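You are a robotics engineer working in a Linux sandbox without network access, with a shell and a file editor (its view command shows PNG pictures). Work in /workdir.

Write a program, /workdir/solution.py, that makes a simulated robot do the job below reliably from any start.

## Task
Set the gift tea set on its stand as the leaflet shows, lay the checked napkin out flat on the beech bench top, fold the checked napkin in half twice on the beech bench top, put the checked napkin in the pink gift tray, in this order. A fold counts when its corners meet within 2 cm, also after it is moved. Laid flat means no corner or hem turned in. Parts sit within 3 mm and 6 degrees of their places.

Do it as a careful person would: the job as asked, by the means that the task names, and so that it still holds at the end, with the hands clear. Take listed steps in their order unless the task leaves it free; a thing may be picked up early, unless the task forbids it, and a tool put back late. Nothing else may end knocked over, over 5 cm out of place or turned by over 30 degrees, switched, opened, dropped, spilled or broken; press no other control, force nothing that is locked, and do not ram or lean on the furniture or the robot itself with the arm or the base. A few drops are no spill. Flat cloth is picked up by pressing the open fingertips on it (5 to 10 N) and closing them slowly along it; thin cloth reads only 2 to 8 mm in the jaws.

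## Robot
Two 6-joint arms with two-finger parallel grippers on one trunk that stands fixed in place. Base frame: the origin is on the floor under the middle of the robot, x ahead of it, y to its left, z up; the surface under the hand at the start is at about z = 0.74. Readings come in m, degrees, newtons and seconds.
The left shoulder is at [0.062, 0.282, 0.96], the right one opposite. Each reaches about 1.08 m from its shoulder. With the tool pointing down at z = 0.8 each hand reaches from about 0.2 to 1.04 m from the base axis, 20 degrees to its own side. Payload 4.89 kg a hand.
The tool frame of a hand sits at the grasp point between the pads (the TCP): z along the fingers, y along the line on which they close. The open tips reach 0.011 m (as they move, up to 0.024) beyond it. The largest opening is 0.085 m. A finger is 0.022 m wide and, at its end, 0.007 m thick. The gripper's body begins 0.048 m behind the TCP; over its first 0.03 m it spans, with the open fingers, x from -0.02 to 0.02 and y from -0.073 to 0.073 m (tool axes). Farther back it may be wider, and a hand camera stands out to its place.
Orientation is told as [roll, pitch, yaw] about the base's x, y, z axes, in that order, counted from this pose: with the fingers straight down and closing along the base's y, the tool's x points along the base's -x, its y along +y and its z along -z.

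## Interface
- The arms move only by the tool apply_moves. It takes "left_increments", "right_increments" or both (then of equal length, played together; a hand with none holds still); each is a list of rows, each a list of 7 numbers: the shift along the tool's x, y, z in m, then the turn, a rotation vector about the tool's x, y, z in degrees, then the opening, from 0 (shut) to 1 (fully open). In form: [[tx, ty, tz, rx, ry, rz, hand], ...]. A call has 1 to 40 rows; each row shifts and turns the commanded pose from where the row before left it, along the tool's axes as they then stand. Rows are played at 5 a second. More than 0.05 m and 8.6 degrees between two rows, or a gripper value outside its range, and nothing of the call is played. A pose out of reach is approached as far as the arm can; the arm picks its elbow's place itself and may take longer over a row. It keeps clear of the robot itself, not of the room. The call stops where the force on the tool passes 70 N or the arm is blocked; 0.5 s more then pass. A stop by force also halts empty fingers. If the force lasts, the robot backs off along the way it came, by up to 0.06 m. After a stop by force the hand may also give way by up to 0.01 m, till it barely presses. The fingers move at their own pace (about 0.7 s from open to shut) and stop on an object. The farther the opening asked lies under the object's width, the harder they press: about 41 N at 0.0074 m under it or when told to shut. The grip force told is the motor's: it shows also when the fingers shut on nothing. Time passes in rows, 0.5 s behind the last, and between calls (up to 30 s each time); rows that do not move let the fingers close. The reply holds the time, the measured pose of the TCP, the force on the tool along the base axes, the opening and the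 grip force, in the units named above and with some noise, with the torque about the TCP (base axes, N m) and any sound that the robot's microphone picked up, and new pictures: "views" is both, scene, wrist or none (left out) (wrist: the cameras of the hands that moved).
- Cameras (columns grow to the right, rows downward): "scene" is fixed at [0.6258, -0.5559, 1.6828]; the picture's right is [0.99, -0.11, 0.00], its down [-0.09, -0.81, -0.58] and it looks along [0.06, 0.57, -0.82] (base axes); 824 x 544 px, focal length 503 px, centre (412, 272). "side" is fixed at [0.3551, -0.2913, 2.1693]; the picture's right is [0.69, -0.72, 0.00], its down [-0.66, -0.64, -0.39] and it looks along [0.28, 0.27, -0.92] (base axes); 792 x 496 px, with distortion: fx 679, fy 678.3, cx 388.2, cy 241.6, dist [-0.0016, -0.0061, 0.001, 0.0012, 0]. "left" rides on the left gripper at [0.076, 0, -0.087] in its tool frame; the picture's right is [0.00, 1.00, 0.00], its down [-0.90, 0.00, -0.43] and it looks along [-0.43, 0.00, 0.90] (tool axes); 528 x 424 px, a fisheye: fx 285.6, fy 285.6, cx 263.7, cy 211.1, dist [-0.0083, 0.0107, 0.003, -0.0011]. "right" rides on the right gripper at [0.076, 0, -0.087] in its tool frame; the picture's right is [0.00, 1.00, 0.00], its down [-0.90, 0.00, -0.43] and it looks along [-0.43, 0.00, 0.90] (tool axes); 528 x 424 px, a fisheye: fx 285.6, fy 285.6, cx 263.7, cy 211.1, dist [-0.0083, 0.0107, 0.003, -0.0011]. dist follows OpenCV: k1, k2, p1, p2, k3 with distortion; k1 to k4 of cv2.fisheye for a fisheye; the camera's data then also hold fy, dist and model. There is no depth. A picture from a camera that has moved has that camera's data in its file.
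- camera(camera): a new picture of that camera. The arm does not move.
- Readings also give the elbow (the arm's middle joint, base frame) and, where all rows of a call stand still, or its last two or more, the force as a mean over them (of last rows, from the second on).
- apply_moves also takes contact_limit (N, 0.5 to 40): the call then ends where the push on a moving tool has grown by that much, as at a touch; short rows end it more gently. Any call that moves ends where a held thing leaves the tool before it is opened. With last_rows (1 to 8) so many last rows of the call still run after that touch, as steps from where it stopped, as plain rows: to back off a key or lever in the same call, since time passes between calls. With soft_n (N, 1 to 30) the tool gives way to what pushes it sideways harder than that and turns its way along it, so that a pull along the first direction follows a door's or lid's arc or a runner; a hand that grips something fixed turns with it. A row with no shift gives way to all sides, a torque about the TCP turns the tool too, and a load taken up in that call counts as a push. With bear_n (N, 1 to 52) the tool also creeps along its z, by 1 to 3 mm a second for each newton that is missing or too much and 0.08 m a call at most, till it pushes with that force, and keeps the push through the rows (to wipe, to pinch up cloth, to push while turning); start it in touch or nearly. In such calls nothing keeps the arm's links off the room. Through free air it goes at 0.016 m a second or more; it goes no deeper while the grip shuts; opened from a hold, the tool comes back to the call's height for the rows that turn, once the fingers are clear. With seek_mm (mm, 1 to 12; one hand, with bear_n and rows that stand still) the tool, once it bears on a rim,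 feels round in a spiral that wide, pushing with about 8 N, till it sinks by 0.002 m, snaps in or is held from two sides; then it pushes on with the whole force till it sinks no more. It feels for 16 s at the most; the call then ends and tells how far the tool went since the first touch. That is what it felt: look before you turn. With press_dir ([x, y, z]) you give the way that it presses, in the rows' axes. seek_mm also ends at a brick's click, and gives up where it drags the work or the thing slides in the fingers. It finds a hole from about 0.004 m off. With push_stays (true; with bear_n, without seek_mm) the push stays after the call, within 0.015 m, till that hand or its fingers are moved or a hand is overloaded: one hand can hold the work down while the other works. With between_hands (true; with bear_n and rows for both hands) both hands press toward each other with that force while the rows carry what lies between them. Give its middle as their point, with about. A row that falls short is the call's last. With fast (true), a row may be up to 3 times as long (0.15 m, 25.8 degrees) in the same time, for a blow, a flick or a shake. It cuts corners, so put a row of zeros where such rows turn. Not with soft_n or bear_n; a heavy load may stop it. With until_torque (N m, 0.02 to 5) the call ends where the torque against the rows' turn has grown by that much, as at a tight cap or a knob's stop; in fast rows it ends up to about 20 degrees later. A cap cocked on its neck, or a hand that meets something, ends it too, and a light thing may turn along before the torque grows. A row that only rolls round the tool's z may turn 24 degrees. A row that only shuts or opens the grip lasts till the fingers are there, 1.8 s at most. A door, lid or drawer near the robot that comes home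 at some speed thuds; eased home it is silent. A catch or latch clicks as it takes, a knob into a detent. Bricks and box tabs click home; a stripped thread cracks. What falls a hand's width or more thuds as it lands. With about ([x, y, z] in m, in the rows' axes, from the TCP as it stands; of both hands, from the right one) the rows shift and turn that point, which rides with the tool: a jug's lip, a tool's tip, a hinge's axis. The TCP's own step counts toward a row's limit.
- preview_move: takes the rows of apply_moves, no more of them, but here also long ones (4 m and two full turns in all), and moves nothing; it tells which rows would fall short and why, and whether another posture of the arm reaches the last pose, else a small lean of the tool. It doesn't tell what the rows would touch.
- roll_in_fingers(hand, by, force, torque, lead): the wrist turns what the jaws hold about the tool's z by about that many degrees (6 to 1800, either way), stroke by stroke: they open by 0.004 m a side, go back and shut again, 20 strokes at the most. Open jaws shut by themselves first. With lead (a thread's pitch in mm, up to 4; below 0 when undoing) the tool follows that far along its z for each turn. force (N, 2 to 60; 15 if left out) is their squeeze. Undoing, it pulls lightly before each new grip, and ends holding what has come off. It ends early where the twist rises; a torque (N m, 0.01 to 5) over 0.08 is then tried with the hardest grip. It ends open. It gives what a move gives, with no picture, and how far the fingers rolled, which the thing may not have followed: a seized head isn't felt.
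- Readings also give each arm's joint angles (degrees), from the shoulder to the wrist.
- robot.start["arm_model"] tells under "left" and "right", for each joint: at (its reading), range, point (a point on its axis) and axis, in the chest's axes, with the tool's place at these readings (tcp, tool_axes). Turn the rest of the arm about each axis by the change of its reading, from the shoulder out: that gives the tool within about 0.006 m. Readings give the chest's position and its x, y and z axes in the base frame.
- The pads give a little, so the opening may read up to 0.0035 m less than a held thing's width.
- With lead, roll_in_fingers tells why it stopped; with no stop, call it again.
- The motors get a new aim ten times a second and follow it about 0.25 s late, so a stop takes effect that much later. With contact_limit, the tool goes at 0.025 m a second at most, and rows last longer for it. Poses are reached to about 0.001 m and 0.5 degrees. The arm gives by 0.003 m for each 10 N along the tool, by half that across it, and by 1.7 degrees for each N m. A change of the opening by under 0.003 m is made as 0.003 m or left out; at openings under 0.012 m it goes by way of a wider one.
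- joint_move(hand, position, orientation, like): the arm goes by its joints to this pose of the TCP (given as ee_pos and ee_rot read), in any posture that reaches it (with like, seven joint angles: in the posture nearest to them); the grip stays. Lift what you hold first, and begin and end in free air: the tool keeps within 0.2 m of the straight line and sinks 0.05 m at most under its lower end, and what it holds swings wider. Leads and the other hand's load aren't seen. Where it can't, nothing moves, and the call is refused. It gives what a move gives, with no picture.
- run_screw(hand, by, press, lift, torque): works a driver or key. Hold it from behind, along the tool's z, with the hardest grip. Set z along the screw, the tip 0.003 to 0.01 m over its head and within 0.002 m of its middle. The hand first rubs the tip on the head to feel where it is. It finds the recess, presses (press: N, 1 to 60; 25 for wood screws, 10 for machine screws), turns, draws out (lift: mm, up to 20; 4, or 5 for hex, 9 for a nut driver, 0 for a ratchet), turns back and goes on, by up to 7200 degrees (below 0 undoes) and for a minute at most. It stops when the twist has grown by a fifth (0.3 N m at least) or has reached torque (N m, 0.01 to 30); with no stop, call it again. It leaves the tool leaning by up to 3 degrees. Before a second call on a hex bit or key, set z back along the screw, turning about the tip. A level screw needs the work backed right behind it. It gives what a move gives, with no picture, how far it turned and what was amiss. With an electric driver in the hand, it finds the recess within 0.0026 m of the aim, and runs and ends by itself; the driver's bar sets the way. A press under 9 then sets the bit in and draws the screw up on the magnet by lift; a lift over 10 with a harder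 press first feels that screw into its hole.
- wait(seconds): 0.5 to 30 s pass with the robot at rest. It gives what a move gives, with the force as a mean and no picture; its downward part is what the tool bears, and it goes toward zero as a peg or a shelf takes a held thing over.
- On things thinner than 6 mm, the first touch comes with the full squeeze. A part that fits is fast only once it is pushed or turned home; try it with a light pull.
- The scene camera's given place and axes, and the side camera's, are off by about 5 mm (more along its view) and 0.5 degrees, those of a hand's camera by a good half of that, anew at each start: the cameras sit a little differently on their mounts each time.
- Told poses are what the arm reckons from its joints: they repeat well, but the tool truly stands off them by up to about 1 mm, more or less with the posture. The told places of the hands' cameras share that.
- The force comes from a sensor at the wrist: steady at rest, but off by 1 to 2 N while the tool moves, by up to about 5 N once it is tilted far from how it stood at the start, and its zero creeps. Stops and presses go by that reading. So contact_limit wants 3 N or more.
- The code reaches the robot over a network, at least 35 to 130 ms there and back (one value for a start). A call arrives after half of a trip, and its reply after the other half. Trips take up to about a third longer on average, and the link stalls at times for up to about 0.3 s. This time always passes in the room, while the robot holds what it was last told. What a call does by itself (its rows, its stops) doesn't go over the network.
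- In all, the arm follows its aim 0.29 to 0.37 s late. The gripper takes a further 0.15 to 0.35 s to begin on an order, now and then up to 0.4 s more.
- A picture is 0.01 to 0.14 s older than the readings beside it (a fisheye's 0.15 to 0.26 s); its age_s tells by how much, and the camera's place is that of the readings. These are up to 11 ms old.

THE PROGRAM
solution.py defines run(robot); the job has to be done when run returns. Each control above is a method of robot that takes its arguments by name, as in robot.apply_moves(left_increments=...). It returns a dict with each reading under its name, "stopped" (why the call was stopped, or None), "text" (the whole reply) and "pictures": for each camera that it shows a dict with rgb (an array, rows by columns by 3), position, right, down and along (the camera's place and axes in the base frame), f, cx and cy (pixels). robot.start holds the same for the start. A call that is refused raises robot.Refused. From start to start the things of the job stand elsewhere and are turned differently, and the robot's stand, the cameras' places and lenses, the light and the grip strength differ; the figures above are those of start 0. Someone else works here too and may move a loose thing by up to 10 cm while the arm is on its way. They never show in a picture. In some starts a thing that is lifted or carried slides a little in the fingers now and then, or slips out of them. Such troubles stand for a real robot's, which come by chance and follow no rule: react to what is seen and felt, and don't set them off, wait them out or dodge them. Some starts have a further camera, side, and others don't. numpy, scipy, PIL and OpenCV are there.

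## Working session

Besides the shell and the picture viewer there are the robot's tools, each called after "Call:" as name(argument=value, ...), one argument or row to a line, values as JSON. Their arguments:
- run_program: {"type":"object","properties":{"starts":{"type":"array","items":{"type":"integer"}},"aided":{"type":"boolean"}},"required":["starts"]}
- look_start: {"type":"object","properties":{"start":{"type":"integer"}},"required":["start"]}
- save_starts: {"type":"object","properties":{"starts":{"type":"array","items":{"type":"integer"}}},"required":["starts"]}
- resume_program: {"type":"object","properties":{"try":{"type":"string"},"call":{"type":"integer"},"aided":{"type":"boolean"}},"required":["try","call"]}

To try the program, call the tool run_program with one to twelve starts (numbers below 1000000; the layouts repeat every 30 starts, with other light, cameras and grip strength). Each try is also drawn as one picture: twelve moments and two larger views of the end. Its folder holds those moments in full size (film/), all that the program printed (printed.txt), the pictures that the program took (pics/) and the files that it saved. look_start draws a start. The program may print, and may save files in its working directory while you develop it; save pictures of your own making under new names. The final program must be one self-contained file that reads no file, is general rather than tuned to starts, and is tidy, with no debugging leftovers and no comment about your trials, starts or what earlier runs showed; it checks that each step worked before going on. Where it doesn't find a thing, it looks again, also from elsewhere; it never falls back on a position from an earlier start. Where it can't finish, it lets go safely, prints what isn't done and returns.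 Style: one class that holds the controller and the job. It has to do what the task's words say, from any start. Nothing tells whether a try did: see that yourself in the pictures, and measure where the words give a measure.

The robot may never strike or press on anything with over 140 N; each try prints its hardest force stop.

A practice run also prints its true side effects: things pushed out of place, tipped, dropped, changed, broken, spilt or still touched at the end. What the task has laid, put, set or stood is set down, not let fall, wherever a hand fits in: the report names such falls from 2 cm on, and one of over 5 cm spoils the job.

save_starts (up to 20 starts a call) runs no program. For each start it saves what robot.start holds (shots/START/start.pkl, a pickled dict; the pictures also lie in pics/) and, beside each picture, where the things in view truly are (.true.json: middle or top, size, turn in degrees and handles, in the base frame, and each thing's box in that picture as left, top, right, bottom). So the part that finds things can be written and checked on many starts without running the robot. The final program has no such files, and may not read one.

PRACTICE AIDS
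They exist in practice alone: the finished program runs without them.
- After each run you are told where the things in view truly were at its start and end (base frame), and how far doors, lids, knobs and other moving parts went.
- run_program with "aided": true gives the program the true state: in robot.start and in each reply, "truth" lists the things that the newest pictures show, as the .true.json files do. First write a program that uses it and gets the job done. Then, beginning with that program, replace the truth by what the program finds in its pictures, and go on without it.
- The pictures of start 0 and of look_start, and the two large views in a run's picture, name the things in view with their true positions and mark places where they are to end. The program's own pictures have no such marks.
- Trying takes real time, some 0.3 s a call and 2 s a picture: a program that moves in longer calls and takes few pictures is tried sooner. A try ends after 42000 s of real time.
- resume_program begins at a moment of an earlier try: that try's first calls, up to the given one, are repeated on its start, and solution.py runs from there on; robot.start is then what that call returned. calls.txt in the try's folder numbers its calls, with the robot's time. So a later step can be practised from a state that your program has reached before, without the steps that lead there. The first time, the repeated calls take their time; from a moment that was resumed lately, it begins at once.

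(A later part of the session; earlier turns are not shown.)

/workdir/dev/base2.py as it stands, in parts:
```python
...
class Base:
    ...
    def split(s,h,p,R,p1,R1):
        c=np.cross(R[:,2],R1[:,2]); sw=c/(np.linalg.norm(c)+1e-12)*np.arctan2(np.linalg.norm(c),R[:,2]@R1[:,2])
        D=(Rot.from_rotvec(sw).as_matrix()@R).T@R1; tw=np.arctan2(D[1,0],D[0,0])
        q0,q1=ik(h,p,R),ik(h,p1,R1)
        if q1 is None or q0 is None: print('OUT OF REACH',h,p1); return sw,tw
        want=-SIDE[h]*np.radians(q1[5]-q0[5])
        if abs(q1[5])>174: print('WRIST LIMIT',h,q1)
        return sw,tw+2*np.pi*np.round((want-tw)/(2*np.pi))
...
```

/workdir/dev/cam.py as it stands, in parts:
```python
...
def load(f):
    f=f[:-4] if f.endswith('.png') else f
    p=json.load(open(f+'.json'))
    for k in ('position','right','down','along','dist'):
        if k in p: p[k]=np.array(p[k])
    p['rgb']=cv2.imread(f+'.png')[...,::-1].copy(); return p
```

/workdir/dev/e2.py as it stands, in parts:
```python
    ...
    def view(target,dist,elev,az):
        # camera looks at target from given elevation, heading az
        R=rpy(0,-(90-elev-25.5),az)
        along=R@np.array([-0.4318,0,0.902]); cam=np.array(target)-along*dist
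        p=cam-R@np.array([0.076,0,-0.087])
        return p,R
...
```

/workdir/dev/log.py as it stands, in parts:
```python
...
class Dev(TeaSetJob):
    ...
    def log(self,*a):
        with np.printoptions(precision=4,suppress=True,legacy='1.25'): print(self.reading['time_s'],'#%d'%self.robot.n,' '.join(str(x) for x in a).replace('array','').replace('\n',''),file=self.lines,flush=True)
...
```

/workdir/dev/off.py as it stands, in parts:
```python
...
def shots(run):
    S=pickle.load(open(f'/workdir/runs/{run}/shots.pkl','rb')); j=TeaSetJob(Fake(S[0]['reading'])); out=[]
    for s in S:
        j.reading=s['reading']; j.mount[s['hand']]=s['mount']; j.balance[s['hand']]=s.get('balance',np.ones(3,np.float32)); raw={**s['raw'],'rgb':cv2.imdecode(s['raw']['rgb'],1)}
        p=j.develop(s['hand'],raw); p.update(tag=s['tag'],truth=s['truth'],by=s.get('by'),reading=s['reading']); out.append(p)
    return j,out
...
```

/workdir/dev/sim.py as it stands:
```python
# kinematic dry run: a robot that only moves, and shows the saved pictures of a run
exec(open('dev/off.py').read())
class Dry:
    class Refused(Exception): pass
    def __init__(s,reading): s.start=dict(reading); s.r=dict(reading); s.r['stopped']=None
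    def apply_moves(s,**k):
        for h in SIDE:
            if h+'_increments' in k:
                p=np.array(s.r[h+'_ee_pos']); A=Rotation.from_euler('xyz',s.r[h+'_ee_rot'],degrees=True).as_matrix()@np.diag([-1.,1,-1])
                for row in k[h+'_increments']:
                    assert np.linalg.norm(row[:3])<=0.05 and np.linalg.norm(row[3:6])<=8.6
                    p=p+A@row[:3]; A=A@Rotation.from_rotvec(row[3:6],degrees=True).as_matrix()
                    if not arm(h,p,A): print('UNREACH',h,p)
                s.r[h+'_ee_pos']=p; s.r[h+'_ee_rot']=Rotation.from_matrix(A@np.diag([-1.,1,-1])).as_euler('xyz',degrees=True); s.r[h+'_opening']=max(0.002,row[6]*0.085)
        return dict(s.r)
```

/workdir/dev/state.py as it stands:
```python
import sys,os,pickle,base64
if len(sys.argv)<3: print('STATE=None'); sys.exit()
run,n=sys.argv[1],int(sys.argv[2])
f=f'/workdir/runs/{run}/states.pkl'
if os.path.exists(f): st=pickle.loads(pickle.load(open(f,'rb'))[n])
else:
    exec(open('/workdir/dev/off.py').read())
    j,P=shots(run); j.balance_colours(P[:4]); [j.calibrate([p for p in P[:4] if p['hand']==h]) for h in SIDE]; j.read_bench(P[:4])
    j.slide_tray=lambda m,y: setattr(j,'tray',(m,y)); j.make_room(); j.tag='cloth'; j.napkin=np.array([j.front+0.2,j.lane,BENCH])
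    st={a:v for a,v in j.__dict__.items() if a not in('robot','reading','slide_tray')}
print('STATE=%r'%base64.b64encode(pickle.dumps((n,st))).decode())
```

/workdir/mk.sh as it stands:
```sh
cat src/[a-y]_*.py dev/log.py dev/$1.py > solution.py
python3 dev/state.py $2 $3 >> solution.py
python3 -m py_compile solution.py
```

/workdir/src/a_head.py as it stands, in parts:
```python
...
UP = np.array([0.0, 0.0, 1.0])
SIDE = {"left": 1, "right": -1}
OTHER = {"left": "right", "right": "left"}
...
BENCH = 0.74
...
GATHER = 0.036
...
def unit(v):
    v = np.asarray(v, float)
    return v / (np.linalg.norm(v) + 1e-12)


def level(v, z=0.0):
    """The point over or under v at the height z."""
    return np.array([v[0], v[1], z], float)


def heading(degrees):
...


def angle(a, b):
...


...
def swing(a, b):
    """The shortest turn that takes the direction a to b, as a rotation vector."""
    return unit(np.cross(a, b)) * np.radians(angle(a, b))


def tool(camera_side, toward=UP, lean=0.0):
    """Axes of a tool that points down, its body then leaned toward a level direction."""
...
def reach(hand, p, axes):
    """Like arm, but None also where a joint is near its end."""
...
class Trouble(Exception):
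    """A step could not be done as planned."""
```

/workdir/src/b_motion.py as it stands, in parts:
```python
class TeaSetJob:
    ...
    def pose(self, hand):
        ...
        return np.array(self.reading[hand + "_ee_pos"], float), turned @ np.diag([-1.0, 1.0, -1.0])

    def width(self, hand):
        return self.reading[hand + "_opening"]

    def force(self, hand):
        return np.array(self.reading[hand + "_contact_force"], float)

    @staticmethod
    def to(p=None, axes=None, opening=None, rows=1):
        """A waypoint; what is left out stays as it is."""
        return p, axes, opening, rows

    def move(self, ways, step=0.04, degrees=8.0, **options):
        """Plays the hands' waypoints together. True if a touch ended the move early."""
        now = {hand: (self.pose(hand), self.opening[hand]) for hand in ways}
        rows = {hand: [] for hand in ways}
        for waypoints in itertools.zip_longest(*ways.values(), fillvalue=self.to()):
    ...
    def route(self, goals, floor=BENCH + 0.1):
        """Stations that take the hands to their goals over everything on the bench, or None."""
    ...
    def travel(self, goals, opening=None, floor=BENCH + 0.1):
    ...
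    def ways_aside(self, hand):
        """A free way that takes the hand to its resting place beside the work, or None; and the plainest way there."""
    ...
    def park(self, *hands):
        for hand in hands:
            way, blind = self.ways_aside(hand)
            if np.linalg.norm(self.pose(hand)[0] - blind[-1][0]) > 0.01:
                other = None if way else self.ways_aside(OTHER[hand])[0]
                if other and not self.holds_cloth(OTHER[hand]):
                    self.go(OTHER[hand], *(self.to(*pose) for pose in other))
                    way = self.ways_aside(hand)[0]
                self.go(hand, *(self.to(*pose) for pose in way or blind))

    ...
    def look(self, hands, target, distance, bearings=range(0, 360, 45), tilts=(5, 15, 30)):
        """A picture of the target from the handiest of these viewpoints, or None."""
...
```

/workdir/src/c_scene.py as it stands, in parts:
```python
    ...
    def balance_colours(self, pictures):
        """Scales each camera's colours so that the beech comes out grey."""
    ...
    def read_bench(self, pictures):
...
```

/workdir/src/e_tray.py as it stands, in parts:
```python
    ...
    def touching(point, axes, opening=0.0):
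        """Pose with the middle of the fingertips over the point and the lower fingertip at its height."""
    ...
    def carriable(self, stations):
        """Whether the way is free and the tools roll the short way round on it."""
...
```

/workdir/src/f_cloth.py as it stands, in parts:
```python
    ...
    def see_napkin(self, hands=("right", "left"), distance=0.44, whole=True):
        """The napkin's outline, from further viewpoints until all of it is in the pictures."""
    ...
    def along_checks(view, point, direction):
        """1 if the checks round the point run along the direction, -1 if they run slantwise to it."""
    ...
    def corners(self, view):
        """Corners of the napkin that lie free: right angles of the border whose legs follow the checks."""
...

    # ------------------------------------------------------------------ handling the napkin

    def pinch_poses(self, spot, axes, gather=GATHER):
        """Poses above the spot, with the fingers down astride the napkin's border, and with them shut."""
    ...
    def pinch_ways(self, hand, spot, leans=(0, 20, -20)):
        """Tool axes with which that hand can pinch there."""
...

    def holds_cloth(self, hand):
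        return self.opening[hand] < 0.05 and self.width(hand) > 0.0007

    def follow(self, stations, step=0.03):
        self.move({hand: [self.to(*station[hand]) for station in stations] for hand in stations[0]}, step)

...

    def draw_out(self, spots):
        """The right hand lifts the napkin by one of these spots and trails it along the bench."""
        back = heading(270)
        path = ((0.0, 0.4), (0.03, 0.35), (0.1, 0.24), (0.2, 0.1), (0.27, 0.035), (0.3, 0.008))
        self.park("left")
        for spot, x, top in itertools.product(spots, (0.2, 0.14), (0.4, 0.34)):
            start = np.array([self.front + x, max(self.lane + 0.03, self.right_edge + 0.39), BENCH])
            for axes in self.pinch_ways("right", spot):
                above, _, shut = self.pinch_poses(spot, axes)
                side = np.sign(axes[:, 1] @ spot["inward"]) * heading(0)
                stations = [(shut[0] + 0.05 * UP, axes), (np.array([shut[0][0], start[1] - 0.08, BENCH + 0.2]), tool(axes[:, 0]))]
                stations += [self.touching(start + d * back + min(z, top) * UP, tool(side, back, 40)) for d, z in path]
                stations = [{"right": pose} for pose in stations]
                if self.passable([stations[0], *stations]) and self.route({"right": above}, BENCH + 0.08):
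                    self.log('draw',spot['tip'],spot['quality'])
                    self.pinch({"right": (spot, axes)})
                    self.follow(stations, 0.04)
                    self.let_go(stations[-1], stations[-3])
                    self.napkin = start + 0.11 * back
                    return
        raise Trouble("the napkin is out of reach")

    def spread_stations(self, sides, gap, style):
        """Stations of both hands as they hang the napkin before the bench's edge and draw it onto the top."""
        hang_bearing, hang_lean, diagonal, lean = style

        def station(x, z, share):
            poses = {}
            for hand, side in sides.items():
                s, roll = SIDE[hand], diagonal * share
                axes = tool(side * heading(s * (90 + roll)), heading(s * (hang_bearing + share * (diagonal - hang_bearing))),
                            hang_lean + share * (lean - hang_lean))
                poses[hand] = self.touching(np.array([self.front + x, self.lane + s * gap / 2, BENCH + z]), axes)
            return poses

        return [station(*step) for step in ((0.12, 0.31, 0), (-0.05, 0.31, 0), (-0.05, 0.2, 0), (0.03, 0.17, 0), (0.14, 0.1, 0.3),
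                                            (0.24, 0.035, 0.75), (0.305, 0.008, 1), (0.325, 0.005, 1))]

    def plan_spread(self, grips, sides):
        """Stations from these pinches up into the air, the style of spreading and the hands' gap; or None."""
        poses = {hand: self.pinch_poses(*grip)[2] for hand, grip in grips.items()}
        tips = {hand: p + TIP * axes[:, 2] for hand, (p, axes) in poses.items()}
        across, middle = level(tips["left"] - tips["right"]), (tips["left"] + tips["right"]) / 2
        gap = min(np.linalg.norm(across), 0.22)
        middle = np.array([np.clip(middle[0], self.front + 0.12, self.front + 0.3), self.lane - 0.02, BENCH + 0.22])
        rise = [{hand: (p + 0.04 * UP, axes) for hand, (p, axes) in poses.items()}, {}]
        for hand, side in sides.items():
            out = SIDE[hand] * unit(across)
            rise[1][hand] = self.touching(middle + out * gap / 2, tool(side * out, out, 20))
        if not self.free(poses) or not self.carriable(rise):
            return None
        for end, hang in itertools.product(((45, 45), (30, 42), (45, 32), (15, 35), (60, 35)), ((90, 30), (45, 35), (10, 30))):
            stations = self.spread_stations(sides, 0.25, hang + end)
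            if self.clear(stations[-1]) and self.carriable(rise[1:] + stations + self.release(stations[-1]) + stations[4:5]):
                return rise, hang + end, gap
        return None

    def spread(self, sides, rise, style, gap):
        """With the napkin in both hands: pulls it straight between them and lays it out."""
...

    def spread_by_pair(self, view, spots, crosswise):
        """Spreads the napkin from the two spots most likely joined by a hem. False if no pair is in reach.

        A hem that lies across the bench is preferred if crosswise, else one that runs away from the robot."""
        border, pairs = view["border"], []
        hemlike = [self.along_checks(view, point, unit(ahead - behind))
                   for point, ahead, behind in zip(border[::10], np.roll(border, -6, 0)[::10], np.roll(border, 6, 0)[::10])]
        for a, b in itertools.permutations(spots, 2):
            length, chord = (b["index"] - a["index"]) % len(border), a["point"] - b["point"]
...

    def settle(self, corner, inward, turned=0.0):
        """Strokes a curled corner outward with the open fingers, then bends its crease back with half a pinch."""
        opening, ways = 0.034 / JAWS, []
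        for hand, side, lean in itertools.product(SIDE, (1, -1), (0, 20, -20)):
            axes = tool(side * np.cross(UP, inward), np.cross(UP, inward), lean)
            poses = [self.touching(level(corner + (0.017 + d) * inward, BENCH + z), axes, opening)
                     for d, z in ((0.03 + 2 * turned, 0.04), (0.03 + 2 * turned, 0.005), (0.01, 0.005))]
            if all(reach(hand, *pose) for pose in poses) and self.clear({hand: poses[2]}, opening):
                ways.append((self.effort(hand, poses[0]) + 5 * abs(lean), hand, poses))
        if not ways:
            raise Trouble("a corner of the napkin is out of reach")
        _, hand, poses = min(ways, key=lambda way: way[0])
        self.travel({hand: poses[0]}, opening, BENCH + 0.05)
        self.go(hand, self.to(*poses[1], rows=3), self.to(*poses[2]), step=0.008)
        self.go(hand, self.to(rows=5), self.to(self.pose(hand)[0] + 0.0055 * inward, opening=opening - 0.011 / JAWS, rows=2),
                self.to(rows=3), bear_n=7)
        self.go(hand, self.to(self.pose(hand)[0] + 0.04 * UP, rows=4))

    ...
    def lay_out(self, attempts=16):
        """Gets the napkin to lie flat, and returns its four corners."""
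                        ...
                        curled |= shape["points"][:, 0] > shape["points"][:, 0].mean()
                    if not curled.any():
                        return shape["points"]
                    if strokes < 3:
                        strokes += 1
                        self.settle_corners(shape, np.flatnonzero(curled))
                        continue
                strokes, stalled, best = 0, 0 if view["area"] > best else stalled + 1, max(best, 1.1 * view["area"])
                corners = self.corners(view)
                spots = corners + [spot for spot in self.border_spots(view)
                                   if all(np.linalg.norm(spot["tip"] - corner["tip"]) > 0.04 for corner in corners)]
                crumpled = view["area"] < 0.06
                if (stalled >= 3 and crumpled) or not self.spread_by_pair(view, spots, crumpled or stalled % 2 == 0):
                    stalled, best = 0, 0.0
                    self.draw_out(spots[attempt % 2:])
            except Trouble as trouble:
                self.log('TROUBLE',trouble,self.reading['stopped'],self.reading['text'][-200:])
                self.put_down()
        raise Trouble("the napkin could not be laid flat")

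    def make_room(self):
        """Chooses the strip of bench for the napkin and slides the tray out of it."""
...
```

```bash
cd /workdir && python3 - <<'E'
p='src/f_cloth.py'; s=open(p).read()
def sub(a,b,new):
    global s
    i=s.index(a); k=s.index(b,i); s=s[:i]+new+s[k:]
sub("    def draw_out(self, spots):","    def spread_stations","")
sub("    @staticmethod\n    def border_spots","    # ------------------------------------------------------------------ handling",'''    def spots(self, view):
        """Where the napkin can be pinched: its corners, then other points at which the border sticks out."""
        border, spots = view["border"], self.corners(view)
        ahead, behind = np.roll(border, -18, 0) - border, np.roll(border, 18, 0) - border
        sharpness = np.cross(ahead, behind)[:, 2] / 0.018 ** 2
        for i in np.argsort(-sharpness):
            if sharpness[i] > -0.1 and all(np.linalg.norm(border[i] - spot["tip"]) > 0.04 for spot in spots):
                spots.append({"point": border[i], "tip": border[i], "inward": unit(np.cross(UP, ahead[i] - behind[i])),
                              "hems": [unit(ahead[i]), unit(behind[i])], "index": i, "quality": 0.3 * sharpness[i] - 1})
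        return spots

    def hem_pairs(self, view, spots):
        """Pairs of spots, anticlockwise, with the border's length between them; those most likely joined by a hem first."""
        border, pairs = view["border"], []
        hemlike = [self.along_checks(view, point, unit(ahead - behind))
                   for point, ahead, behind in zip(border[::10], np.roll(border, -6, 0)[::10], np.roll(border, 6, 0)[::10])]
        for a, b in itertools.permutations(spots, 2):
            steps = (b["index"] - a["index"]) % len(border)
            if 0.15 < np.linalg.norm(a["point"] - b["point"]) < 0.315 and steps < 400:
                passed = sum(25 < (spot["index"] - a["index"]) % len(border) < steps - 25 for spot in spots if spot["quality"] > -0.4)
                rank = a["quality"] + b["quality"] - 0.009 * max(0, abs(steps - 290) - 10) - 0.3 * passed
                rank += 0.7 * np.take(hemlike, a["index"] // 10 + np.arange(2, steps // 10 - 1), mode="wrap").mean()
                pairs.append((rank, a, b, steps / 1000))
        return sorted(pairs, key=lambda pair: -pair[0])

''')
sub("    def spread_by_pair(self","    def settle(self",'''    def spread_by_pair(self, pairs, crosswise):
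        """Spreads the napkin from the ends of a hem that lies straight. False if there is none in reach.

        A hem that lies across the bench is preferred if crosswise, else one that runs away from the robot."""
        choices = []
        for rank, a, b, length in pairs:
            if np.linalg.norm(a["point"] - b["point"]) > max(0.88 * length, 0.22) and rank > pairs[0][0] - 0.9:
                for ends in (((a, 0), (b, 1)), ((b, 1), (a, 0))):
                    across = unit(ends[0][0]["point"] - ends[1][0]["point"])[1]
                    bonus = 0.15 * (ends[0][0] is a) + (0.2 if crosswise else -0.8) * abs(across) + 0.1 * across
                    choices += [(rank + bonus, dict(zip(SIDE, ends)))] * int(across > -0.4)
        for rank, ends in sorted(choices, key=lambda choice: -choice[0])[:10]:
            for both in itertools.product(*(self.pinch_ways(hand, ends[hand][0]) for hand in SIDE)):
                grips = {hand: (ends[hand][0], axes) for hand, axes in zip(SIDE, both)}
                plan = self.plan_spread(grips, {hand: spot["hems"][leg] for hand, (spot, leg) in ends.items()})
                if plan:
                    self.log('pair',rank,[(c['tip'],round(c['quality'],2)) for c,_ in ends.values()])
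                    self.pinch(grips)
                    self.spread(*plan)
                    return True
        return False

    def draw_out(self, leads, view):
        """The right hand draws the napkin along the bench by one of these corners (spot, hem) and keeps hold of it."""
        self.park("left")
        for (spot, hem), x, bearing in itertools.product(leads, (0.17, 0.24), (90, 60, 120)):
            goal = np.array([self.front + x, max(self.lane - 0.15, self.right_edge + 0.12), BENCH])
            twist = Rotation.from_rotvec(swing(hem, heading(bearing))).as_matrix()
            moved = {"tip": goal, "inward": twist @ spot["inward"]}
            taut = np.linalg.norm(view["border"] - goal, axis=1).max() > 0.37
            path = [(0.12, 0.06)] if taut else [(0.27, 0.25), (0.27, 0.38), (0.2, 0.24), (0.09, 0.09)]
            for axes in self.pinch_ways("right", spot):
                above, _, shut = self.pinch_poses(spot, axes)
                end = tool(twist @ axes[:, 0])
                stations = [(shut[0] + 0.05 * UP, axes), *(self.touching(goal + [0, y, z], end) for y, z in path),
                            (self.pinch_poses(moved, end)[2][0] + 0.012 * UP, end)]
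                stations = [{"right": pose} for pose in stations]
                if self.carriable(stations) and self.route({"right": above}, BENCH + 0.08):
                    self.log('draw',spot['tip'],spot['quality'],taut,bearing)
                    self.pinch({"right": (spot, axes)})
                    self.follow(stations, 0.03)
                    self.napkin = goal + [0, 0.17, 0]
                    return (moved, end), twist @ hem
        raise Trouble("the napkin is out of reach")

    def spread_by_second(self, grip, hem):
        """With one corner in the right hand: the left takes the corner that trails behind it, and both spread the napkin."""
        held, choices = grip[0]["tip"] + GATHER * grip[0]["inward"], []
        for spot in self.spots(self.see_napkin(["left"], 0.38, whole=False)):
            chord = level(held - spot["point"])
            leg = min(spot["hems"], key=lambda leg: angle(leg, chord))
            if 0.17 < np.linalg.norm(chord) < 0.31:
                choices.append((spot["quality"] - 10 * abs(np.linalg.norm(chord) - 0.27) - angle(leg, chord) / 60, spot, leg))
        for rank, spot, leg in sorted(choices, key=lambda choice: -choice[0])[:4]:
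            for axes in self.pinch_ways("left", spot):
                plan = self.plan_spread({"left": (spot, axes), "right": grip}, {"left": leg, "right": hem})
                if plan and self.route({"left": self.pinch_poses(spot, axes)[0]}, BENCH + 0.08):
                    self.log('second',rank,spot['tip'],spot['quality'])
                    self.pinch({"left": (spot, axes)})
                    self.spread(*plan)
                    return
        raise Trouble("no second corner is in reach")

''')
s=s.replace('''    def plan_spread(self, grips, sides):
        """Stations from these pinches up into the air, the style of spreading and the hands' gap; or None."""
''','''    def plan_spread(self, grips, hems):
        """How to spread the napkin from these pinches, with the hems that lead from each to the other; or None."""
        sides = {hand: -np.sign(grips[hand][1][:, 0] @ hems[hand]) for hand in SIDE}
''')
s=s.replace("return rise, hang + end, gap","return sides, rise, hang + end, gap")
sub("                corners = self.corners(view)\n                spots = corners","            except Trouble as trouble:",'''                spots, crumpled = self.spots(view), view["area"] < 0.06
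                pairs = self.hem_pairs(view, spots)
                if (stalled >= 2 and crumpled) or not self.spread_by_pair(pairs, crumpled or stalled % 2 == 0):
                    leads = [min((a, a["hems"][0]), (b, b["hems"][1]), key=lambda lead: lead[0]["tip"][1]) for _, a, b, _ in pairs[:3]]
                    leads += [(spot, hem) for spot in spots for hem in spot["hems"]]
                    self.spread_by_second(*self.draw_out(leads[stalled % 4:], view))
''')
open(p,'w').write(s)
p='src/b_motion.py'; s=open(p).read()
s=s.replace('''        for hand in hands:
            way, blind = self.ways_aside(hand)''','''        for hand in (hand for hand in hands if not self.holding(hand)):
            way, blind = self.ways_aside(hand)''')
s=s.replace("if other and not self.holds_cloth(OTHER[hand]):","if other and not self.holding(OTHER[hand]):")
s=s.replace('''    def force(self, hand):''','''    def holding(self, hand):
        return self.opening[hand] < 0.05 and self.width(hand) > 0.0007

    def force(self, hand):''')
open(p,'w').write(s)
p='src/f_cloth.py'; s=open(p).read()
sub("    def holds_cloth(self, hand):","    def follow","")
s=s.replace("holds_cloth","holding"); open(p,'w').write(s)
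E
cat > dev/t_dry.py <<'E'
exec(open('dev/sim.py').read())
V=pickle.load(open('v/views.pkl','rb'))
import time
for run,v,nap in [V[i] for i in (0,1,2,3,4,5,6,7,8,9,13,14,37,56,57,60,61,63,67)]:
    j,P=shots(run); S=P[:4]; j.balance_colours(S); j.read_bench(S)
    j.robot=Dry(P[0]['reading']); j.reading=j.robot.start
    j.slide_tray=lambda m,y: setattr(j,'tray',(m,y)); j.make_room(); j.park('left','right')
    C=np.array(nap['own_corners']); out=[]
    def pinch(g,**k):
        out.append([(h,int(np.linalg.norm((C-s['tip'])[:,:2],axis=1).argmin()),int(1000*np.linalg.norm((C-s['tip'])[:,:2],axis=1).min())) for h,(s,a) in g.items()])
        j.travel({h:j.pinch_poses(*x)[0] for h,x in g.items()},0.5,BENCH+0.08); j.move({h:[j.to(*j.pinch_poses(*x)[2],0)] for h,x in g.items()})
    j.pinch=pinch; j.log=lambda *a: out.append(a[0]+str(a[3:] if a[0]=='draw' else '')) if a[0] in('pair','draw','second','TROUBLE') else None
    views=[v]
    def see(*a,**k):
        if not a: return v
        j.look(['left'],j.napkin,0.38); return None
    j.see_napkin=see; real=j.spots
    def spots(view):
        if view: return real(view)
        t=j.pose('right')[0]; t=level(t+[0.0,0.27,0],BENCH); return [dict(tip=t,point=t,inward=heading(-45),hems=[heading(0),heading(-90)],quality=0)]
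    j.spots=spots
    t=time.time()
    try: j.lay_out(1)
    except Trouble: pass
    j.park('left','right'); print(run,nap['lies_open'],out,round(time.time()-t,1))
E
sed -i "s/s.r\['stopped'\]=None/s.r['stopped']=None; s.r['text']=''/; s/^    def apply_moves(s,\*\*k):/    def camera(s,camera): return {'pictures':{camera:None}}\n&/" dev/sim.py; sed -i 's/    j.see_napkin=see;/    j.shoot=lambda h:None; j.see_napkin=see;/' dev/t_dry.py; python3 dev/t_dry.py | sed 's/np.//g'
```

```text
021_start0 0.34 ['draw(True_, 90)', [('right', 2, 4)], 'second', [('left', 0, 26)]] 0.3
021_start3 0.28 ['draw(True_, 90)', [('right', 0, 3)], 'second', [('left', 0, 80)]] 0.3
021_start4 0.32 ['draw(True_, 90)', [('right', 0, 0)], 'second', [('left', 0, 74)]] 0.3
021_start7 0.27 ['draw(False_, 90)', [('right', 1, 1)], 'second', [('left', 0, 52)]] 0.4
021_start8 0.24 ['draw(False_, 90)', [('right', 2, 14)], 'second', [('left', 0, 57)]] 0.3
021_start11 0.31 ['draw(False_, 90)', [('right', 2, 4)], 'second', [('left', 3, 81)]] 0.3
021_start19 0.28 ['draw(True_, 90)', [('right', 2, 5)], 'second', [('left', 0, 46)]] 0.4
021_start24 0.29 ['draw(True_, 90)', [('right', 0, 70)], 'second', [('left', 0, 13)]] 0.3
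021_start25 0.29 ['draw(True_, 90)', [('right', 2, 3)], 'second', [('left', 0, 54)]] 0.3
021_start22 0.26 ['draw(False_, 90)', [('right', 2, 3)], 'second', [('left', 3, 62)]] 0.4
026_start0 0.48 ['pair', [('left', 0, 3), ('right', 3, 26)]] 0.5
026_start0 0.84 ['pair', [('left', 3, 1), ('right', 2, 22)]] 0.4
026_start19 0.55 ['pair', [('left', 2, 22), ('right', 1, 2)]] 0.4
027_start19 0.3 ['pair', [('left', 3, 80), ('right', 2, 15)]] 0.3
027_start19 0.35 ['pair', [('left', 1, 61), ('right', 2, 3)]] 0.3
027_start19 0.5 ['pair', [('left', 3, 133), ('right', 1, 125)]] 0.3
027_start24 0.29 ['draw(True_, 90)', [('right', 2, 4)], 'second', [('left', 0, 13)]] 0.4
027_start24 0.61 ['pair', [('left', 2, 3), ('right', 3, 25)]] 0.3
027_start25 0.48 ['pair', [('left', 2, 48), ('right', 3, 5)]] 0.4
```

```bash
cd /workdir && python3 - <<'E'
p='src/f_cloth.py'; s=open(p).read()
s=s.replace("axis=1).max() > 0.37","axis=1).max() > 0.31")
s=s.replace('''                if (stalled >= 2 and crumpled) or not self.spread_by_pair(pairs, crumpled or stalled % 2 == 0):''','''                likely = [pair for pair in pairs if not crumpled or pair[0] > 0.1 + 0.5 * stalled]
                if not self.spread_by_pair(likely, crumpled or stalled % 2 == 0):''')
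s=s.replace('''for _, a, b, _ in pairs[:3]]''','''for rank, a, b, _ in pairs[:3] if rank > -0.3]''')
open(p,'w').write(s)
E
python3 dev/t_dry.py | sed 's/np.//g' | cut -c1-90; sh mk.sh m4
```

```text
021_start0 0.34 ['draw(True_, 90)', [('right', 2, 4)], 'second', [('left', 0, 26)]] 0.3
021_start3 0.28 ['draw(True_, 90)', [('right', 0, 3)], 'second', [('left', 0, 80)]] 0.3
021_start4 0.32 ['draw(True_, 90)', [('right', 0, 0)], 'second', [('left', 0, 74)]] 0.3
021_start7 0.27 ['draw(True_, 90)', [('right', 1, 1)], 'second', [('left', 0, 52)]] 0.3
021_start8 0.24 ['draw(True_, 90)', [('right', 3, 1)], 'second', [('left', 0, 57)]] 0.3
021_start11 0.31 ['draw(True_, 90)', [('right', 2, 4)], 'second', [('left', 3, 81)]] 0.3
021_start19 0.28 ['draw(True_, 90)', [('right', 2, 5)], 'second', [('left', 0, 46)]] 0.4
021_start24 0.29 ['draw(True_, 90)', [('right', 0, 70)], 'second', [('left', 0, 13)]] 0.3
021_start25 0.29 ['draw(True_, 90)', [('right', 2, 3)], 'second', [('left', 0, 54)]] 0.3
021_start22 0.26 ['draw(False_, 90)', [('right', 2, 3)], 'second', [('left', 3, 62)]] 0.3
026_start0 0.48 ['draw(True_, 90)', [('right', 0, 3)], 'second', [('left', 2, 221)]] 0.4
026_start0 0.84 ['pair', [('left', 3, 1), ('right', 2, 22)]] 0.4
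026_start19 0.55 ['draw(True_, 90)', [('right', 1, 2)], 'second', [('left', 2, 140)]] 0.5
027_start19 0.3 ['draw(False_, 90)', [('right', 3, 80)], 'second', [('left', 0, 140)]] 0.4
027_start19 0.35 ['draw(True_, 90)', [('right', 1, 61)], 'second', [('left', 1, 107)]] 0.4
027_start19 0.5 ['pair', [('left', 3, 133), ('right', 1, 125)]] 0.3
027_start24 0.29 ['draw(True_, 90)', [('right', 2, 4)], 'second', [('left', 0, 13)]] 0.4
027_start24 0.61 ['draw(True_, 90)', [('right', 2, 3)], 'second', [('left', 1, 83)]] 0.4
027_start25 0.48 ['pair', [('left', 2, 48), ('right', 3, 5)]] 0.4
```

Call:
run_program(
  starts=[0,25,19,7,11,24,8,22],
  aided=true,
)

```text
start 0: the program ran to its end; ended at 335 s after 139 calls; force stops 0; side effects: ts tray was pushed out of place; picture: runs/028_start0/film.png
truly, at the start (base frame, m): tea set stand middle [0.565, 0.295, 0.747], turned -86.0 degrees; gift teapot middle [0.808, 0.175, 0.757], turned 9.0 degrees; coiled teapot lid middle [0.752, 0.293, 0.759], turned -90.0 degrees; gift teacup middle [0.757, 0.474, 0.756], turned 49.0 degrees; gift teacup middle [0.673, 0.411, 0.764], turned -32.0 degrees; gift teacup middle [0.68, 0.241, 0.764], turned -102.0 degrees; gift teacup middle [0.789, 0.416, 0.764], turned 83.0 degrees; checked napkin middle [0.654, 0.094, 0.761], its own corners [[0.59, 0.073, 0.74], [0.684, 0.013, 0.745], [0.765, 0.105, 0.741], [0.559, 0.181, 0.741]], 34% lying open; beech bench top top [0.83, 0.245, 0.74], turned -90.0 degrees; tray top [0.625, -0.258, 0.744], turned -87.0 degrees; pink gift tray middle [0.625, -0.258, 0.751], turned -87.0 degrees; board of tea things middle [0.72, 0.345, 0.746], turned -90.0 degrees
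truly, at the end (base frame, m): tea set stand middle [0.565, 0.295, 0.747], turned -86.0 degrees; gift teapot middle [0.824, 0.192, 0.756], turned 8.0 degrees; coiled teapot lid middle [0.752, 0.293, 0.759], turned -90.0 degrees; gift teacup middle [0.757, 0.474, 0.756], turned 49.0 degrees; gift teacup middle [0.673, 0.411, 0.764], turned -32.0 degrees; gift teacup middle [0.68, 0.241, 0.764], turned -102.0 degrees; gift teacup middle [0.789, 0.416, 0.764], turned 83.0 degrees; checked napkin middle [0.579, -0.068, 0.741], its own corners [[0.514, 0.073, 0.746], [0.514, -0.206, 0.741], [0.516, -0.209, 0.741], [0.514, 0.068, 0.742]], 50% lying open; beech bench top top [0.83, 0.245, 0.74], turned -90.0 degrees; tray top [1.007, -0.247, 0.744], turned -90.0 degrees
Trouble('no free way for the arm')

start 25: the program ran to its end; ended at 499 s after 200 calls; force stops 0; side effects: none; picture: runs/028_start25/film.png
truly, at the start (base frame, m): tea set stand middle [0.497, 0.329, 0.747], turned -74.0 degrees; gift teapot middle [0.717, 0.409, 0.777], turned -6.0 degrees; coiled teapot lid middle [0.702, 0.343, 0.759], turned -90.0 degrees; gift teacup middle [0.733, 0.521, 0.758], turned -39.0 degrees; gift teacup middle [0.634, 0.425, 0.764], turned -90.0 degrees; gift teacup middle [0.634, 0.367, 0.764], turned -90.0 degrees; gift teacup middle [0.587, 0.485, 0.757], turned -62.0 degrees; checked napkin middle [0.652, 0.143, 0.757], its own corners [[0.586, 0.147, 0.741], [0.7, 0.094, 0.744], [0.76, 0.119, 0.741], [0.587, 0.24, 0.741]], 29% lying open; beech bench top top [0.78, 0.295, 0.74], turned -90.0 degrees; tray top [0.589, -0.106, 0.744], turned -98.0 degrees; pink gift tray middle [0.589, -0.106, 0.751], turned -98.0 degrees; board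 of tea things middle [0.67, 0.395, 0.746], turned -90.0 degrees
truly, at the end (base frame, m): tea set stand middle [0.497, 0.329, 0.747], turned -74.0 degrees; gift teapot middle [0.717, 0.409, 0.777], turned -6.0 degrees; coiled teapot lid middle [0.702, 0.343, 0.759], turned -90.0 degrees; gift teacup middle [0.733, 0.521, 0.758], turned -39.0 degrees; gift teacup middle [0.634, 0.425, 0.764], turned -90.0 degrees; gift teacup middle [0.634, 0.367, 0.764], turned -90.0 degrees; gift teacup middle [0.587, 0.485, 0.757], turned -62.0 degrees; checked napkin middle [0.599, -0.109, 0.751], its own corners [[0.654, -0.048, 0.745], [0.671, -0.065, 0.746], [0.679, -0.047, 0.755], [0.671, -0.054, 0.746]], 26% lying open; beech bench top top [0.78, 0.295, 0.74], turned -90.0 degrees; tray top [0.587, -0.109, 0.744], turned -98.0 degrees; board of tea things middle [0.67, 0.395, 0.746], turned -90.0 degrees

start 19: the program ran to its end; ended at 449 s after 180 calls; force stops 0; side effects: ts tray was pushed out of place; picture: runs/028_start19/film.png
truly, at the start (base frame, m): tea set stand middle [0.37, 0.16, 0.747], turned -87.0 degrees; gift teapot middle [0.672, 0.07, 0.756], turned 71.0 degrees; coiled teapot lid middle [0.602, 0.143, 0.759], turned -90.0 degrees; gift teacup middle [0.601, 0.212, 0.764], turned -160.0 degrees; gift teacup middle [0.533, 0.206, 0.764], turned -1.0 degrees; gift teacup middle [0.651, 0.316, 0.758], turned -141.0 degrees; gift teacup middle [0.534, 0.142, 0.764], turned -44.0 degrees; checked napkin middle [0.527, -0.059, 0.76], its own corners [[0.471, -0.066, 0.741], [0.57, -0.075, 0.741], [0.639, -0.041, 0.741], [0.446, 0.038, 0.741]], 28% lying open; beech bench top top [0.68, 0.095, 0.74], turned -90.0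 degrees; tray top [0.482, -0.384, 0.744], turned -82.0 degrees; board of tea things middle [0.57, 0.195, 0.746], turned -90.0 degrees; tea set leaflet middle [0.872, 0.0, 0.873], turned -104.0 degrees; pink gift tray middle [0.482, -0.384, 0.751], turned -82.0 degrees
truly, at the end (base frame, m): tea set stand middle [0.37, 0.16, 0.747], turned -87.0 degrees; gift teapot middle [0.672, 0.07, 0.756], turned 72.0 degrees; coiled teapot lid middle [0.602, 0.143, 0.759], turned -90.0 degrees; gift teacup middle [0.601, 0.212, 0.764], turned -160.0 degrees; gift teacup middle [0.533, 0.206, 0.764], turned -1.0 degrees; gift teacup middle [0.651, 0.316, 0.758], turned -141.0 degrees; gift teacup middle [0.534, 0.142, 0.764], turned -44.0 degrees; checked napkin middle [0.527, -0.183, 0.745], its own corners [[0.66, -0.276, 0.747], [0.61, -0.061, 0.757], [0.351, -0.093, 0.747], [0.465, -0.193, 0.741]], 66% lying open; beech bench top top [0.68, 0.095, 0.74], turned -90.0 degrees; tray top [0.854, -0.396, 0.744], turned -90.0 degrees; board of tea things middle [0.57, 0.195, 0.746], turned -90.0 degrees; tea set leaflet middle [0.872, 0.0, 0.873], turned -104.0 degrees; pink gift tray middle [0.854, -0.396, 0.751], turned -90.0 degrees
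Trouble('the napkin could not be laid flat')

start 7: the program ran to its end; ended at 621 s after 259 calls; force stops 0; side effects: ts tray was pushed out of place; picture: runs/028_start7/film.png
truly, at the start (base frame, m): tea set stand middle [0.527, 0.438, 0.747], turned -99.0 degrees; gift teapot middle [0.864, 0.465, 0.761], turned -101.0 degrees; coiled teapot lid middle [0.826, 0.341, 0.748], turned -32.0 degrees; gift teacup middle [0.637, 0.512, 0.757], turned 57.0 degrees; gift teacup middle [0.789, 0.286, 0.764], turned 132.0 degrees; gift teacup middle [0.669, 0.371, 0.764], turned -177.0 degrees; gift teacup middle [0.745, 0.34, 0.764], turned -179.0 degrees; checked napkin middle [0.661, 0.104, 0.758], its own corners [[0.612, 0.091, 0.743], [0.716, 0.054, 0.741], [0.759, 0.141, 0.741], [0.572, 0.182, 0.741]], 27% lying open; beech bench top top [0.83, 0.295, 0.74], turned -90.0 degrees; tray top [0.655, -0.167, 0.744], turned -84.0 degrees; pink gift tray middle [0.655, -0.167, 0.751], turned -84.0 degrees; board of tea things middle [0.72, 0.395, 0.746], turned -90.0 degrees
truly, at the end (base frame, m): tea set stand middle [0.527, 0.438, 0.747], turned -99.0 degrees; gift teapot middle [0.864, 0.465, 0.761], turned -101.0 degrees; coiled teapot lid middle [0.826, 0.341, 0.748], turned -32.0 degrees; gift teacup middle [0.637, 0.512, 0.757], turned 57.0 degrees; gift teacup middle [0.789, 0.286, 0.764], turned 132.0 degrees; gift teacup middle [0.669, 0.371, 0.764], turned -177.0 degrees; gift teacup middle [0.745, 0.34, 0.764], turned -179.0 degrees; checked napkin middle [0.553, -0.02, 0.743], its own corners [[0.497, -0.164, 0.741], [0.489, -0.165, 0.742], [0.478, 0.112, 0.751], [0.492, 0.117, 0.741]], 49% lying open; beech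 bench top top [0.83, 0.295, 0.74], turned -90.0 degrees; tray top [1.006, -0.195, 0.744], turned -90.0 degrees
Trouble('no free way for the arm')

start 11: the program ran to its end; ended at 548 s after 218 calls; force stops 0; side effects: none; picture: runs/028_start11/film.png
truly, at the start (base frame, m): tea set stand middle [0.547, 0.324, 0.747], turned 89.0 degrees; gift teapot middle [0.771, 0.421, 0.777], turned 100.0 degrees; coiled teapot lid middle [0.752, 0.293, 0.759], turned -90.0 degrees; gift teacup middle [0.721, 0.472, 0.756], turned 45.0 degrees; gift teacup middle [0.748, 0.247, 0.764], turned 176.0 degrees; gift teacup middle [0.651, 0.456, 0.764], turned 143.0 degrees; gift teacup middle [0.684, 0.259, 0.764], turned -90.0 degrees; checked napkin middle [0.725, 0.069, 0.757], its own corners [[0.648, 0.063, 0.742], [0.753, 0.003, 0.742], [0.857, 0.048, 0.741], [0.661, 0.177, 0.741]], 31% lying open; beech bench top top [0.83, 0.245, 0.74], turned -90.0 degrees; tray top [0.624, -0.191, 0.744], turned -121.0 degrees; pink gift tray middle [0.624, -0.191, 0.751], turned -121.0 degrees; board of tea things middle [0.72, 0.345, 0.746], turned -90.0 degrees
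truly, at the end (base frame, m): tea set stand middle [0.547, 0.324, 0.747], turned 89.0 degrees; gift teapot middle [0.771, 0.421, 0.777], turned 100.0 degrees; coiled teapot lid middle [0.752, 0.293, 0.759], turned -90.0 degrees; gift teacup middle [0.721, 0.472, 0.756], turned 45.0 degrees; gift teacup middle [0.748, 0.247, 0.764], turned 176.0 degrees; gift teacup middle [0.651, 0.456, 0.764], turned 143.0 degrees; gift teacup middle [0.684, 0.259, 0.764], turned -90.0 degrees; checked napkin middle [0.62, -0.202, 0.754], its own corners [[0.541, -0.185, 0.745], [0.565, -0.202, 0.745], [0.62, -0.151, 0.753], [0.518, -0.235, 0.754]], 22% lying open; beech bench top top [0.83, 0.245, 0.74], turned -90.0 degrees; tray top [0.623, -0.192, 0.744], turned -121.0 degrees; board of tea things middle [0.72, 0.345, 0.746], turned -90.0 degrees; pink gift tray middle [0.623, -0.192, 0.751], turned -121.0 degrees

start 24: the program ran to its end; ended at 298 s after 118 calls; force stops 0; side effects: ts tray was pushed out of place; picture: runs/028_start24/film.png
truly, at the start (base frame, m): tea set stand middle [0.536, 0.322, 0.747], turned 58.0 degrees; gift teapot middle [0.759, 0.503, 0.758], turned 4.0 degrees; coiled teapot lid middle [0.752, 0.293, 0.759], turned -90.0 degrees; gift teacup middle [0.639, 0.463, 0.758], turned 51.0 degrees; gift teacup middle [0.743, 0.349, 0.764], turned 95.0 degrees; gift teacup middle [0.684, 0.41, 0.764], turned 173.0 degrees; gift teacup middle [0.739, 0.237, 0.764], turned -19.0 degrees; checked napkin middle [0.656, 0.107, 0.758], its own corners [[0.598, 0.101, 0.741], [0.677, 0.03, 0.743], [0.755, 0.092, 0.741], [0.591, 0.214, 0.741]], 29% lying open; beech bench top top [0.83, 0.245, 0.74], turned -90.0 degrees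; tray top [0.621, -0.122, 0.744], turned -100.0 degrees; pink gift tray middle [0.621, -0.122, 0.751], turned -100.0 degrees; board of tea things middle [0.72, 0.345, 0.746], turned -90.0 degrees
truly, at the end (base frame, m): tea set stand middle [0.536, 0.322, 0.747], turned 58.0 degrees; gift teapot middle [0.759, 0.503, 0.758], turned 4.0 degrees; coiled teapot lid middle [0.752, 0.293, 0.759], turned -90.0 degrees; gift teacup middle [0.639, 0.463, 0.758], turned 51.0 degrees; gift teacup middle [0.743, 0.349, 0.764], turned 95.0 degrees; gift teacup middle [0.684, 0.41, 0.764], turned 173.0 degrees; gift teacup middle [0.739, 0.237, 0.764], turned -19.0 degrees; checked napkin middle [0.559, -0.042, 0.741], its own corners [[0.483, 0.094, 0.744], [0.501, -0.187, 0.745], [0.504, -0.187, 0.741], [0.484, 0.09, 0.741]], 50% lying open; beech bench top top [0.83, 0.245, 0.74], turned -90.0 degrees; tray top [1.005, -0.244, 0.744], turned -90.0 degrees
Trouble('no free way for the arm')

start 8: the program ran to its end; ended at 547 s after 234 calls; force stops 0; side effects: none; picture: runs/028_start8/film.png
truly, at the start (base frame, m): tea set stand middle [0.513, 0.282, 0.747], turned -96.0 degrees; gift teapot middle [0.724, 0.485, 0.757], turned -6.0 degrees; coiled teapot lid middle [0.702, 0.293, 0.759], turned -90.0 degrees; gift teacup middle [0.716, 0.381, 0.764], turned 172.0 degrees; gift teacup middle [0.733, 0.2, 0.752], turned 6.0 degrees; gift teacup middle [0.634, 0.317, 0.764], turned -90.0 degrees; gift teacup middle [0.606, 0.456, 0.764], turned -9.0 degrees; checked napkin middle [0.615, 0.037, 0.76], its own corners [[0.546, 0.025, 0.741], [0.652, -0.023, 0.763], [0.72, 0.058, 0.741], [0.566, 0.134, 0.741]], 24% lying open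; beech bench top top [0.78, 0.245, 0.74], turned -90.0 degrees; tray top [0.541, -0.208, 0.744], turned -109.0 degrees; pink gift tray middle [0.541, -0.208, 0.751], turned -109.0 degrees; board of tea things middle [0.67, 0.345, 0.746], turned -90.0 degrees
truly, at the end (base frame, m): tea set stand middle [0.513, 0.282, 0.747], turned -96.0 degrees; gift teapot middle [0.724, 0.485, 0.757], turned -6.0 degrees; coiled teapot lid middle [0.702, 0.293, 0.759], turned -90.0 degrees; gift teacup middle [0.716, 0.381, 0.764], turned 172.0 degrees; gift teacup middle [0.733, 0.2, 0.752], turned 6.0 degrees; gift teacup middle [0.634, 0.317, 0.764], turned -90.0 degrees; gift teacup middle [0.606, 0.456, 0.764], turned -9.0 degrees; checked napkin middle [0.676, -0.018, 0.744], its own corners [[0.744, 0.061, 0.742], [0.608, -0.054, 0.743], [0.739, 0.057, 0.741], [0.741, 0.065, 0.741]], 26% lying open; beech bench top top [0.78, 0.245, 0.74], turned -90.0 degrees; tray top [0.54, -0.246, 0.744], turned -90.0 degrees; pink gift tray middle [0.54, -0.246, 0.751], turned -90.0 degrees; tea set leaflet middle [0.964, 0.15, 0.873], turned -104.0 degrees
Trouble('the arm does not reach from the napkin to the tray')

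start 22: the program ran to its end; ended at 384 s after 156 calls; force stops 0; side effects: none; picture: runs/028_start22/film.png
truly, at the start (base frame, m): tea set stand middle [0.372, 0.241, 0.747], turned -76.0 degrees; gift teapot middle [0.591, 0.231, 0.777], turned -86.0 degrees; coiled teapot lid middle [0.597, 0.146, 0.759], turned -86.0 degrees; gift teacup middle [0.496, 0.302, 0.764], turned -134.0 degrees; gift teacup middle [0.597, 0.085, 0.764], turned 23.0 degrees; gift teacup middle [0.6, 0.3, 0.764], turned -75.0 degrees; gift teacup middle [0.467, 0.138, 0.752], turned -78.0 degrees; checked napkin middle [0.54, -0.134, 0.76], its own corners [[0.451, -0.153, 0.746], [0.564, -0.163, 0.748], [0.617, -0.162, 0.741], [0.476, -0.044, 0.741]], 26% lying open; beech bench top top [0.68, 0.095, 0.74], turned -90.0 degrees; tray top [0.445, -0.364, 0.744], turned -109.0 degrees; board of tea things middle [0.561, 0.196, 0.746], turned -86.0 degrees; pink gift tray middle [0.445, -0.364, 0.751], turned -109.0 degrees; tea set leaflet middle [0.874, 0.099, 0.873], turned -89.0 degrees
truly, at the end (base frame, m): tea set stand middle [0.372, 0.241, 0.747], turned -76.0 degrees; gift teapot middle [0.591, 0.231, 0.777], turned -86.0 degrees; coiled teapot lid middle [0.597, 0.146, 0.759], turned -86.0 degrees; gift teacup middle [0.496, 0.302, 0.764], turned -134.0 degrees; gift teacup middle [0.597, 0.085, 0.764], turned 23.0 degrees; gift teacup middle [0.6, 0.3, 0.764], turned -75.0 degrees; gift teacup middle [0.467, 0.138, 0.752], turned -78.0 degrees; checked napkin middle [0.578, -0.09, 0.744], its own corners [[0.635, -0.019, 0.742], [0.636, -0.015, 0.741], [0.659, -0.02, 0.745], [0.531, -0.076, 0.753]], 26% lying open; beech bench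 top top [0.68, 0.095, 0.74], turned -90.0 degrees; tray top [0.446, -0.363, 0.744], turned -109.0 degrees; pink gift tray middle [0.446, -0.363, 0.751], turned -109.0 degrees; tea set leaflet middle [0.874, 0.099, 0.873], turned -89.0 degrees; board of tea things middle [0.561, 0.196, 0.746], turned -86.0 degrees
Trouble('the arm does not reach from the napkin to the tray')
```

```bash
cd /workdir && cat > lg.sh <<'E'
# usage: sh lg.sh RUN  -> one short line per step
python3 - "$@" <<'P'
import sys,re,glob
for f in sorted(glob.glob('/workdir/runs/%s*/log.txt'%sys.argv[1])):
    out=[]
    for l in open(f):
        w=l.split()
        if len(w)<3: continue
        n,k=w[1],w[2]
        if k=='area': out.append('%s a%.2f'%(n,float(w[3])))
        elif k in('pair','draw','second'): out.append(k)
        elif k=='TROUBLE': out.append('T('+' '.join(w[3:9])+')')
        elif k=='NAP':
            m=re.search(r'NAP ([a-z]+ ?\d?) .*\]\] \[(.*)\] ',l); out.append('\n    %s %s[%s] h%s'%(n,m[1],m[2],re.findall(r', (-?\d+)\]',l)[:4]))
        elif k=='Traceback': out.append('\n    EXC '+'>'.join(re.findall(r', in (\w+)',l)[2:])+' '+l.strip()[-60:])
    print(f.split('/')[3],' '.join(out).replace("'",''))
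P
E
sh lg.sh 028
```

```text
028_start0 #19 a0.33 draw second #52 a0.94 #62 a0.94 #68 a0.95 #74 a0.95 pair #99 a0.94 #114 a0.95 
    #115 flat[276, 281, 281, 283, 387, 405] h[1, 9, 1, 9] 
    #124 released 3[6, 12, 274, 277, 283, 286] h[10, 8, 1, 5] 
    #137 settled[4, 6, 274, 277, 279, 282] h[6, 1, 1, 2] 
    EXC fold>pinch>travel way for the arm")<run_path>.Trouble: no free way for the arm
028_start11 #19 a0.30 draw T(a pinch came up empty None) #29 a0.33 draw T(a pinch came up empty None) #38 a0.35 draw second #72 a0.49 draw second #98 a0.87 pair #125 a0.94 #136 a0.95 
    #137 flat[277, 277, 281, 291, 392, 405] h[1, 1, 11, 8] 
    #146 released 3[7, 23, 277, 279, 282, 284] h[11, 1, 4, 2] 
    #159 settled[10, 23, 281, 281, 283, 284] h[7, 1, 3, 1] 
    #170 released 0[16, 23, 26, 130, 132, 142] h[7, 1, 18, 17] 
    #184 settled[23, 23, 25, 115, 125, 139] h[2, 1, 13, 6] 
    #204 loaded[31, 55, 58, 74, 86, 131] h[5, 5, 13, 13] 
    #218 end[29, 56, 58, 75, 86, 132] h[5, 5, 13, 14]
028_start19 #19 a0.27 draw second #53 a0.95 #64 a0.95 #71 a0.95 #78 a0.95 pair T(a move was stopped: stopped in) #91 a0.35 draw second T(a pinch came up empty None) #110 a0.35 draw T(no second corner is in reach) #122 a0.22 draw second #157 a0.55 draw second 
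    EXC lay_out  flat")<run_path>.Trouble: the napkin could not be laid flat
028_start22 #19 a0.25 draw second #53 a0.55 pair #82 a0.96 #97 a0.97 
    #98 flat[280, 283, 285, 288, 402, 402] h[5, 5, 1, 8] 
    #107 released 1[10, 20, 264, 268, 278, 282] h[4, 12, 17, 10] 
    #119 settled[7, 14, 280, 282, 285, 287] h[1, 1, 4, 6] 
    #131 released 0[7, 15, 18, 136, 142, 151] h[2, 2, 6, 33] 
    #144 settled[4, 24, 24, 119, 122, 140] h[2, 1, 5, 13] 
    EXC load_tray .Trouble: the arm does not reach from the napkin to the tray
028_start24 #19 a0.28 draw second #52 a0.93 pair #77 a0.94 #93 a0.96 
    #94 flat[277, 282, 283, 286, 393, 404] h[1, 13, 11, 2] 
    #103 released 3[3, 16, 277, 279, 282, 284] h[16, 11, 9, 1] 
    #116 settled[5, 5, 278, 278, 282, 282] h[4, 5, 1, 1] 
    EXC fold>pinch>travel way for the arm")<run_path>.Trouble: no free way for the arm
028_start25 #19 a0.28 draw second T(a pinch came up empty None) #38 a0.41 pair #59 a0.95 #69 a0.95 #75 a0.94 #81 a0.95 pair #104 a0.95 #119 a0.96 
    #120 flat[279, 280, 282, 284, 392, 404] h[3, 1, 5, 12] 
    #129 released 2[12, 22, 267, 268, 282, 282] h[2, 13, 1, 10] 
    #141 settled[7, 12, 280, 281, 281, 283] h[2, 8, 1, 6] 
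    #153 released 1[13, 21, 30, 37, 43, 45] h[1, 14, 24, 4] 
    #165 settled[12, 21, 27, 33, 38, 43] h[2, 13, 24, 1] 
    #186 loaded[10, 15, 18, 22, 24, 27] h[5, 6, 15, 6] 
    #200 end[11, 14, 18, 22, 24, 27] h[5, 6, 15, 6]
028_start7 #19 a0.26 draw second #58 a0.47 draw second #93 a0.43 draw second #124 a0.31 draw second #159 a0.28 draw second #194 a0.68 pair #217 a0.95 #228 a0.95 #234 a0.95 
    #235 flat[275, 279, 284, 286, 392, 404] h[2, 9, 1, 1] 
    #244 released 3[14, 22, 266, 272, 281, 286] h[1, 13, 13, 1] 
    #257 settled[8, 18, 277, 277, 281, 282] h[1, 2, 11, 1] 
    EXC fold>pinch>travel way for the arm")<run_path>.Trouble: no free way for the arm
028_start8 #19 a0.23 draw second #61 a0.53 draw second #97 a0.57 draw second #129 a0.92 pair #156 a0.96 #170 a0.96 #176 a0.96 
    #177 flat[274, 279, 284, 286, 391, 403] h[1, 1, 6, 6] 
    #186 released 2[13, 19, 271, 273, 282, 284] h[18, 5, 5, 12] 
    #198 settled[12, 18, 281, 282, 287, 288] h[6, 1, 2, 1] 
    #210 released 1[5, 7, 8, 176, 181, 183] h[2, 1, 2, 1] 
    #222 settled[5, 6, 8, 172, 178, 178] h[2, 3, 1, 1] 
    EXC load_tray .Trouble: the arm does not reach from the napkin to the tray
```

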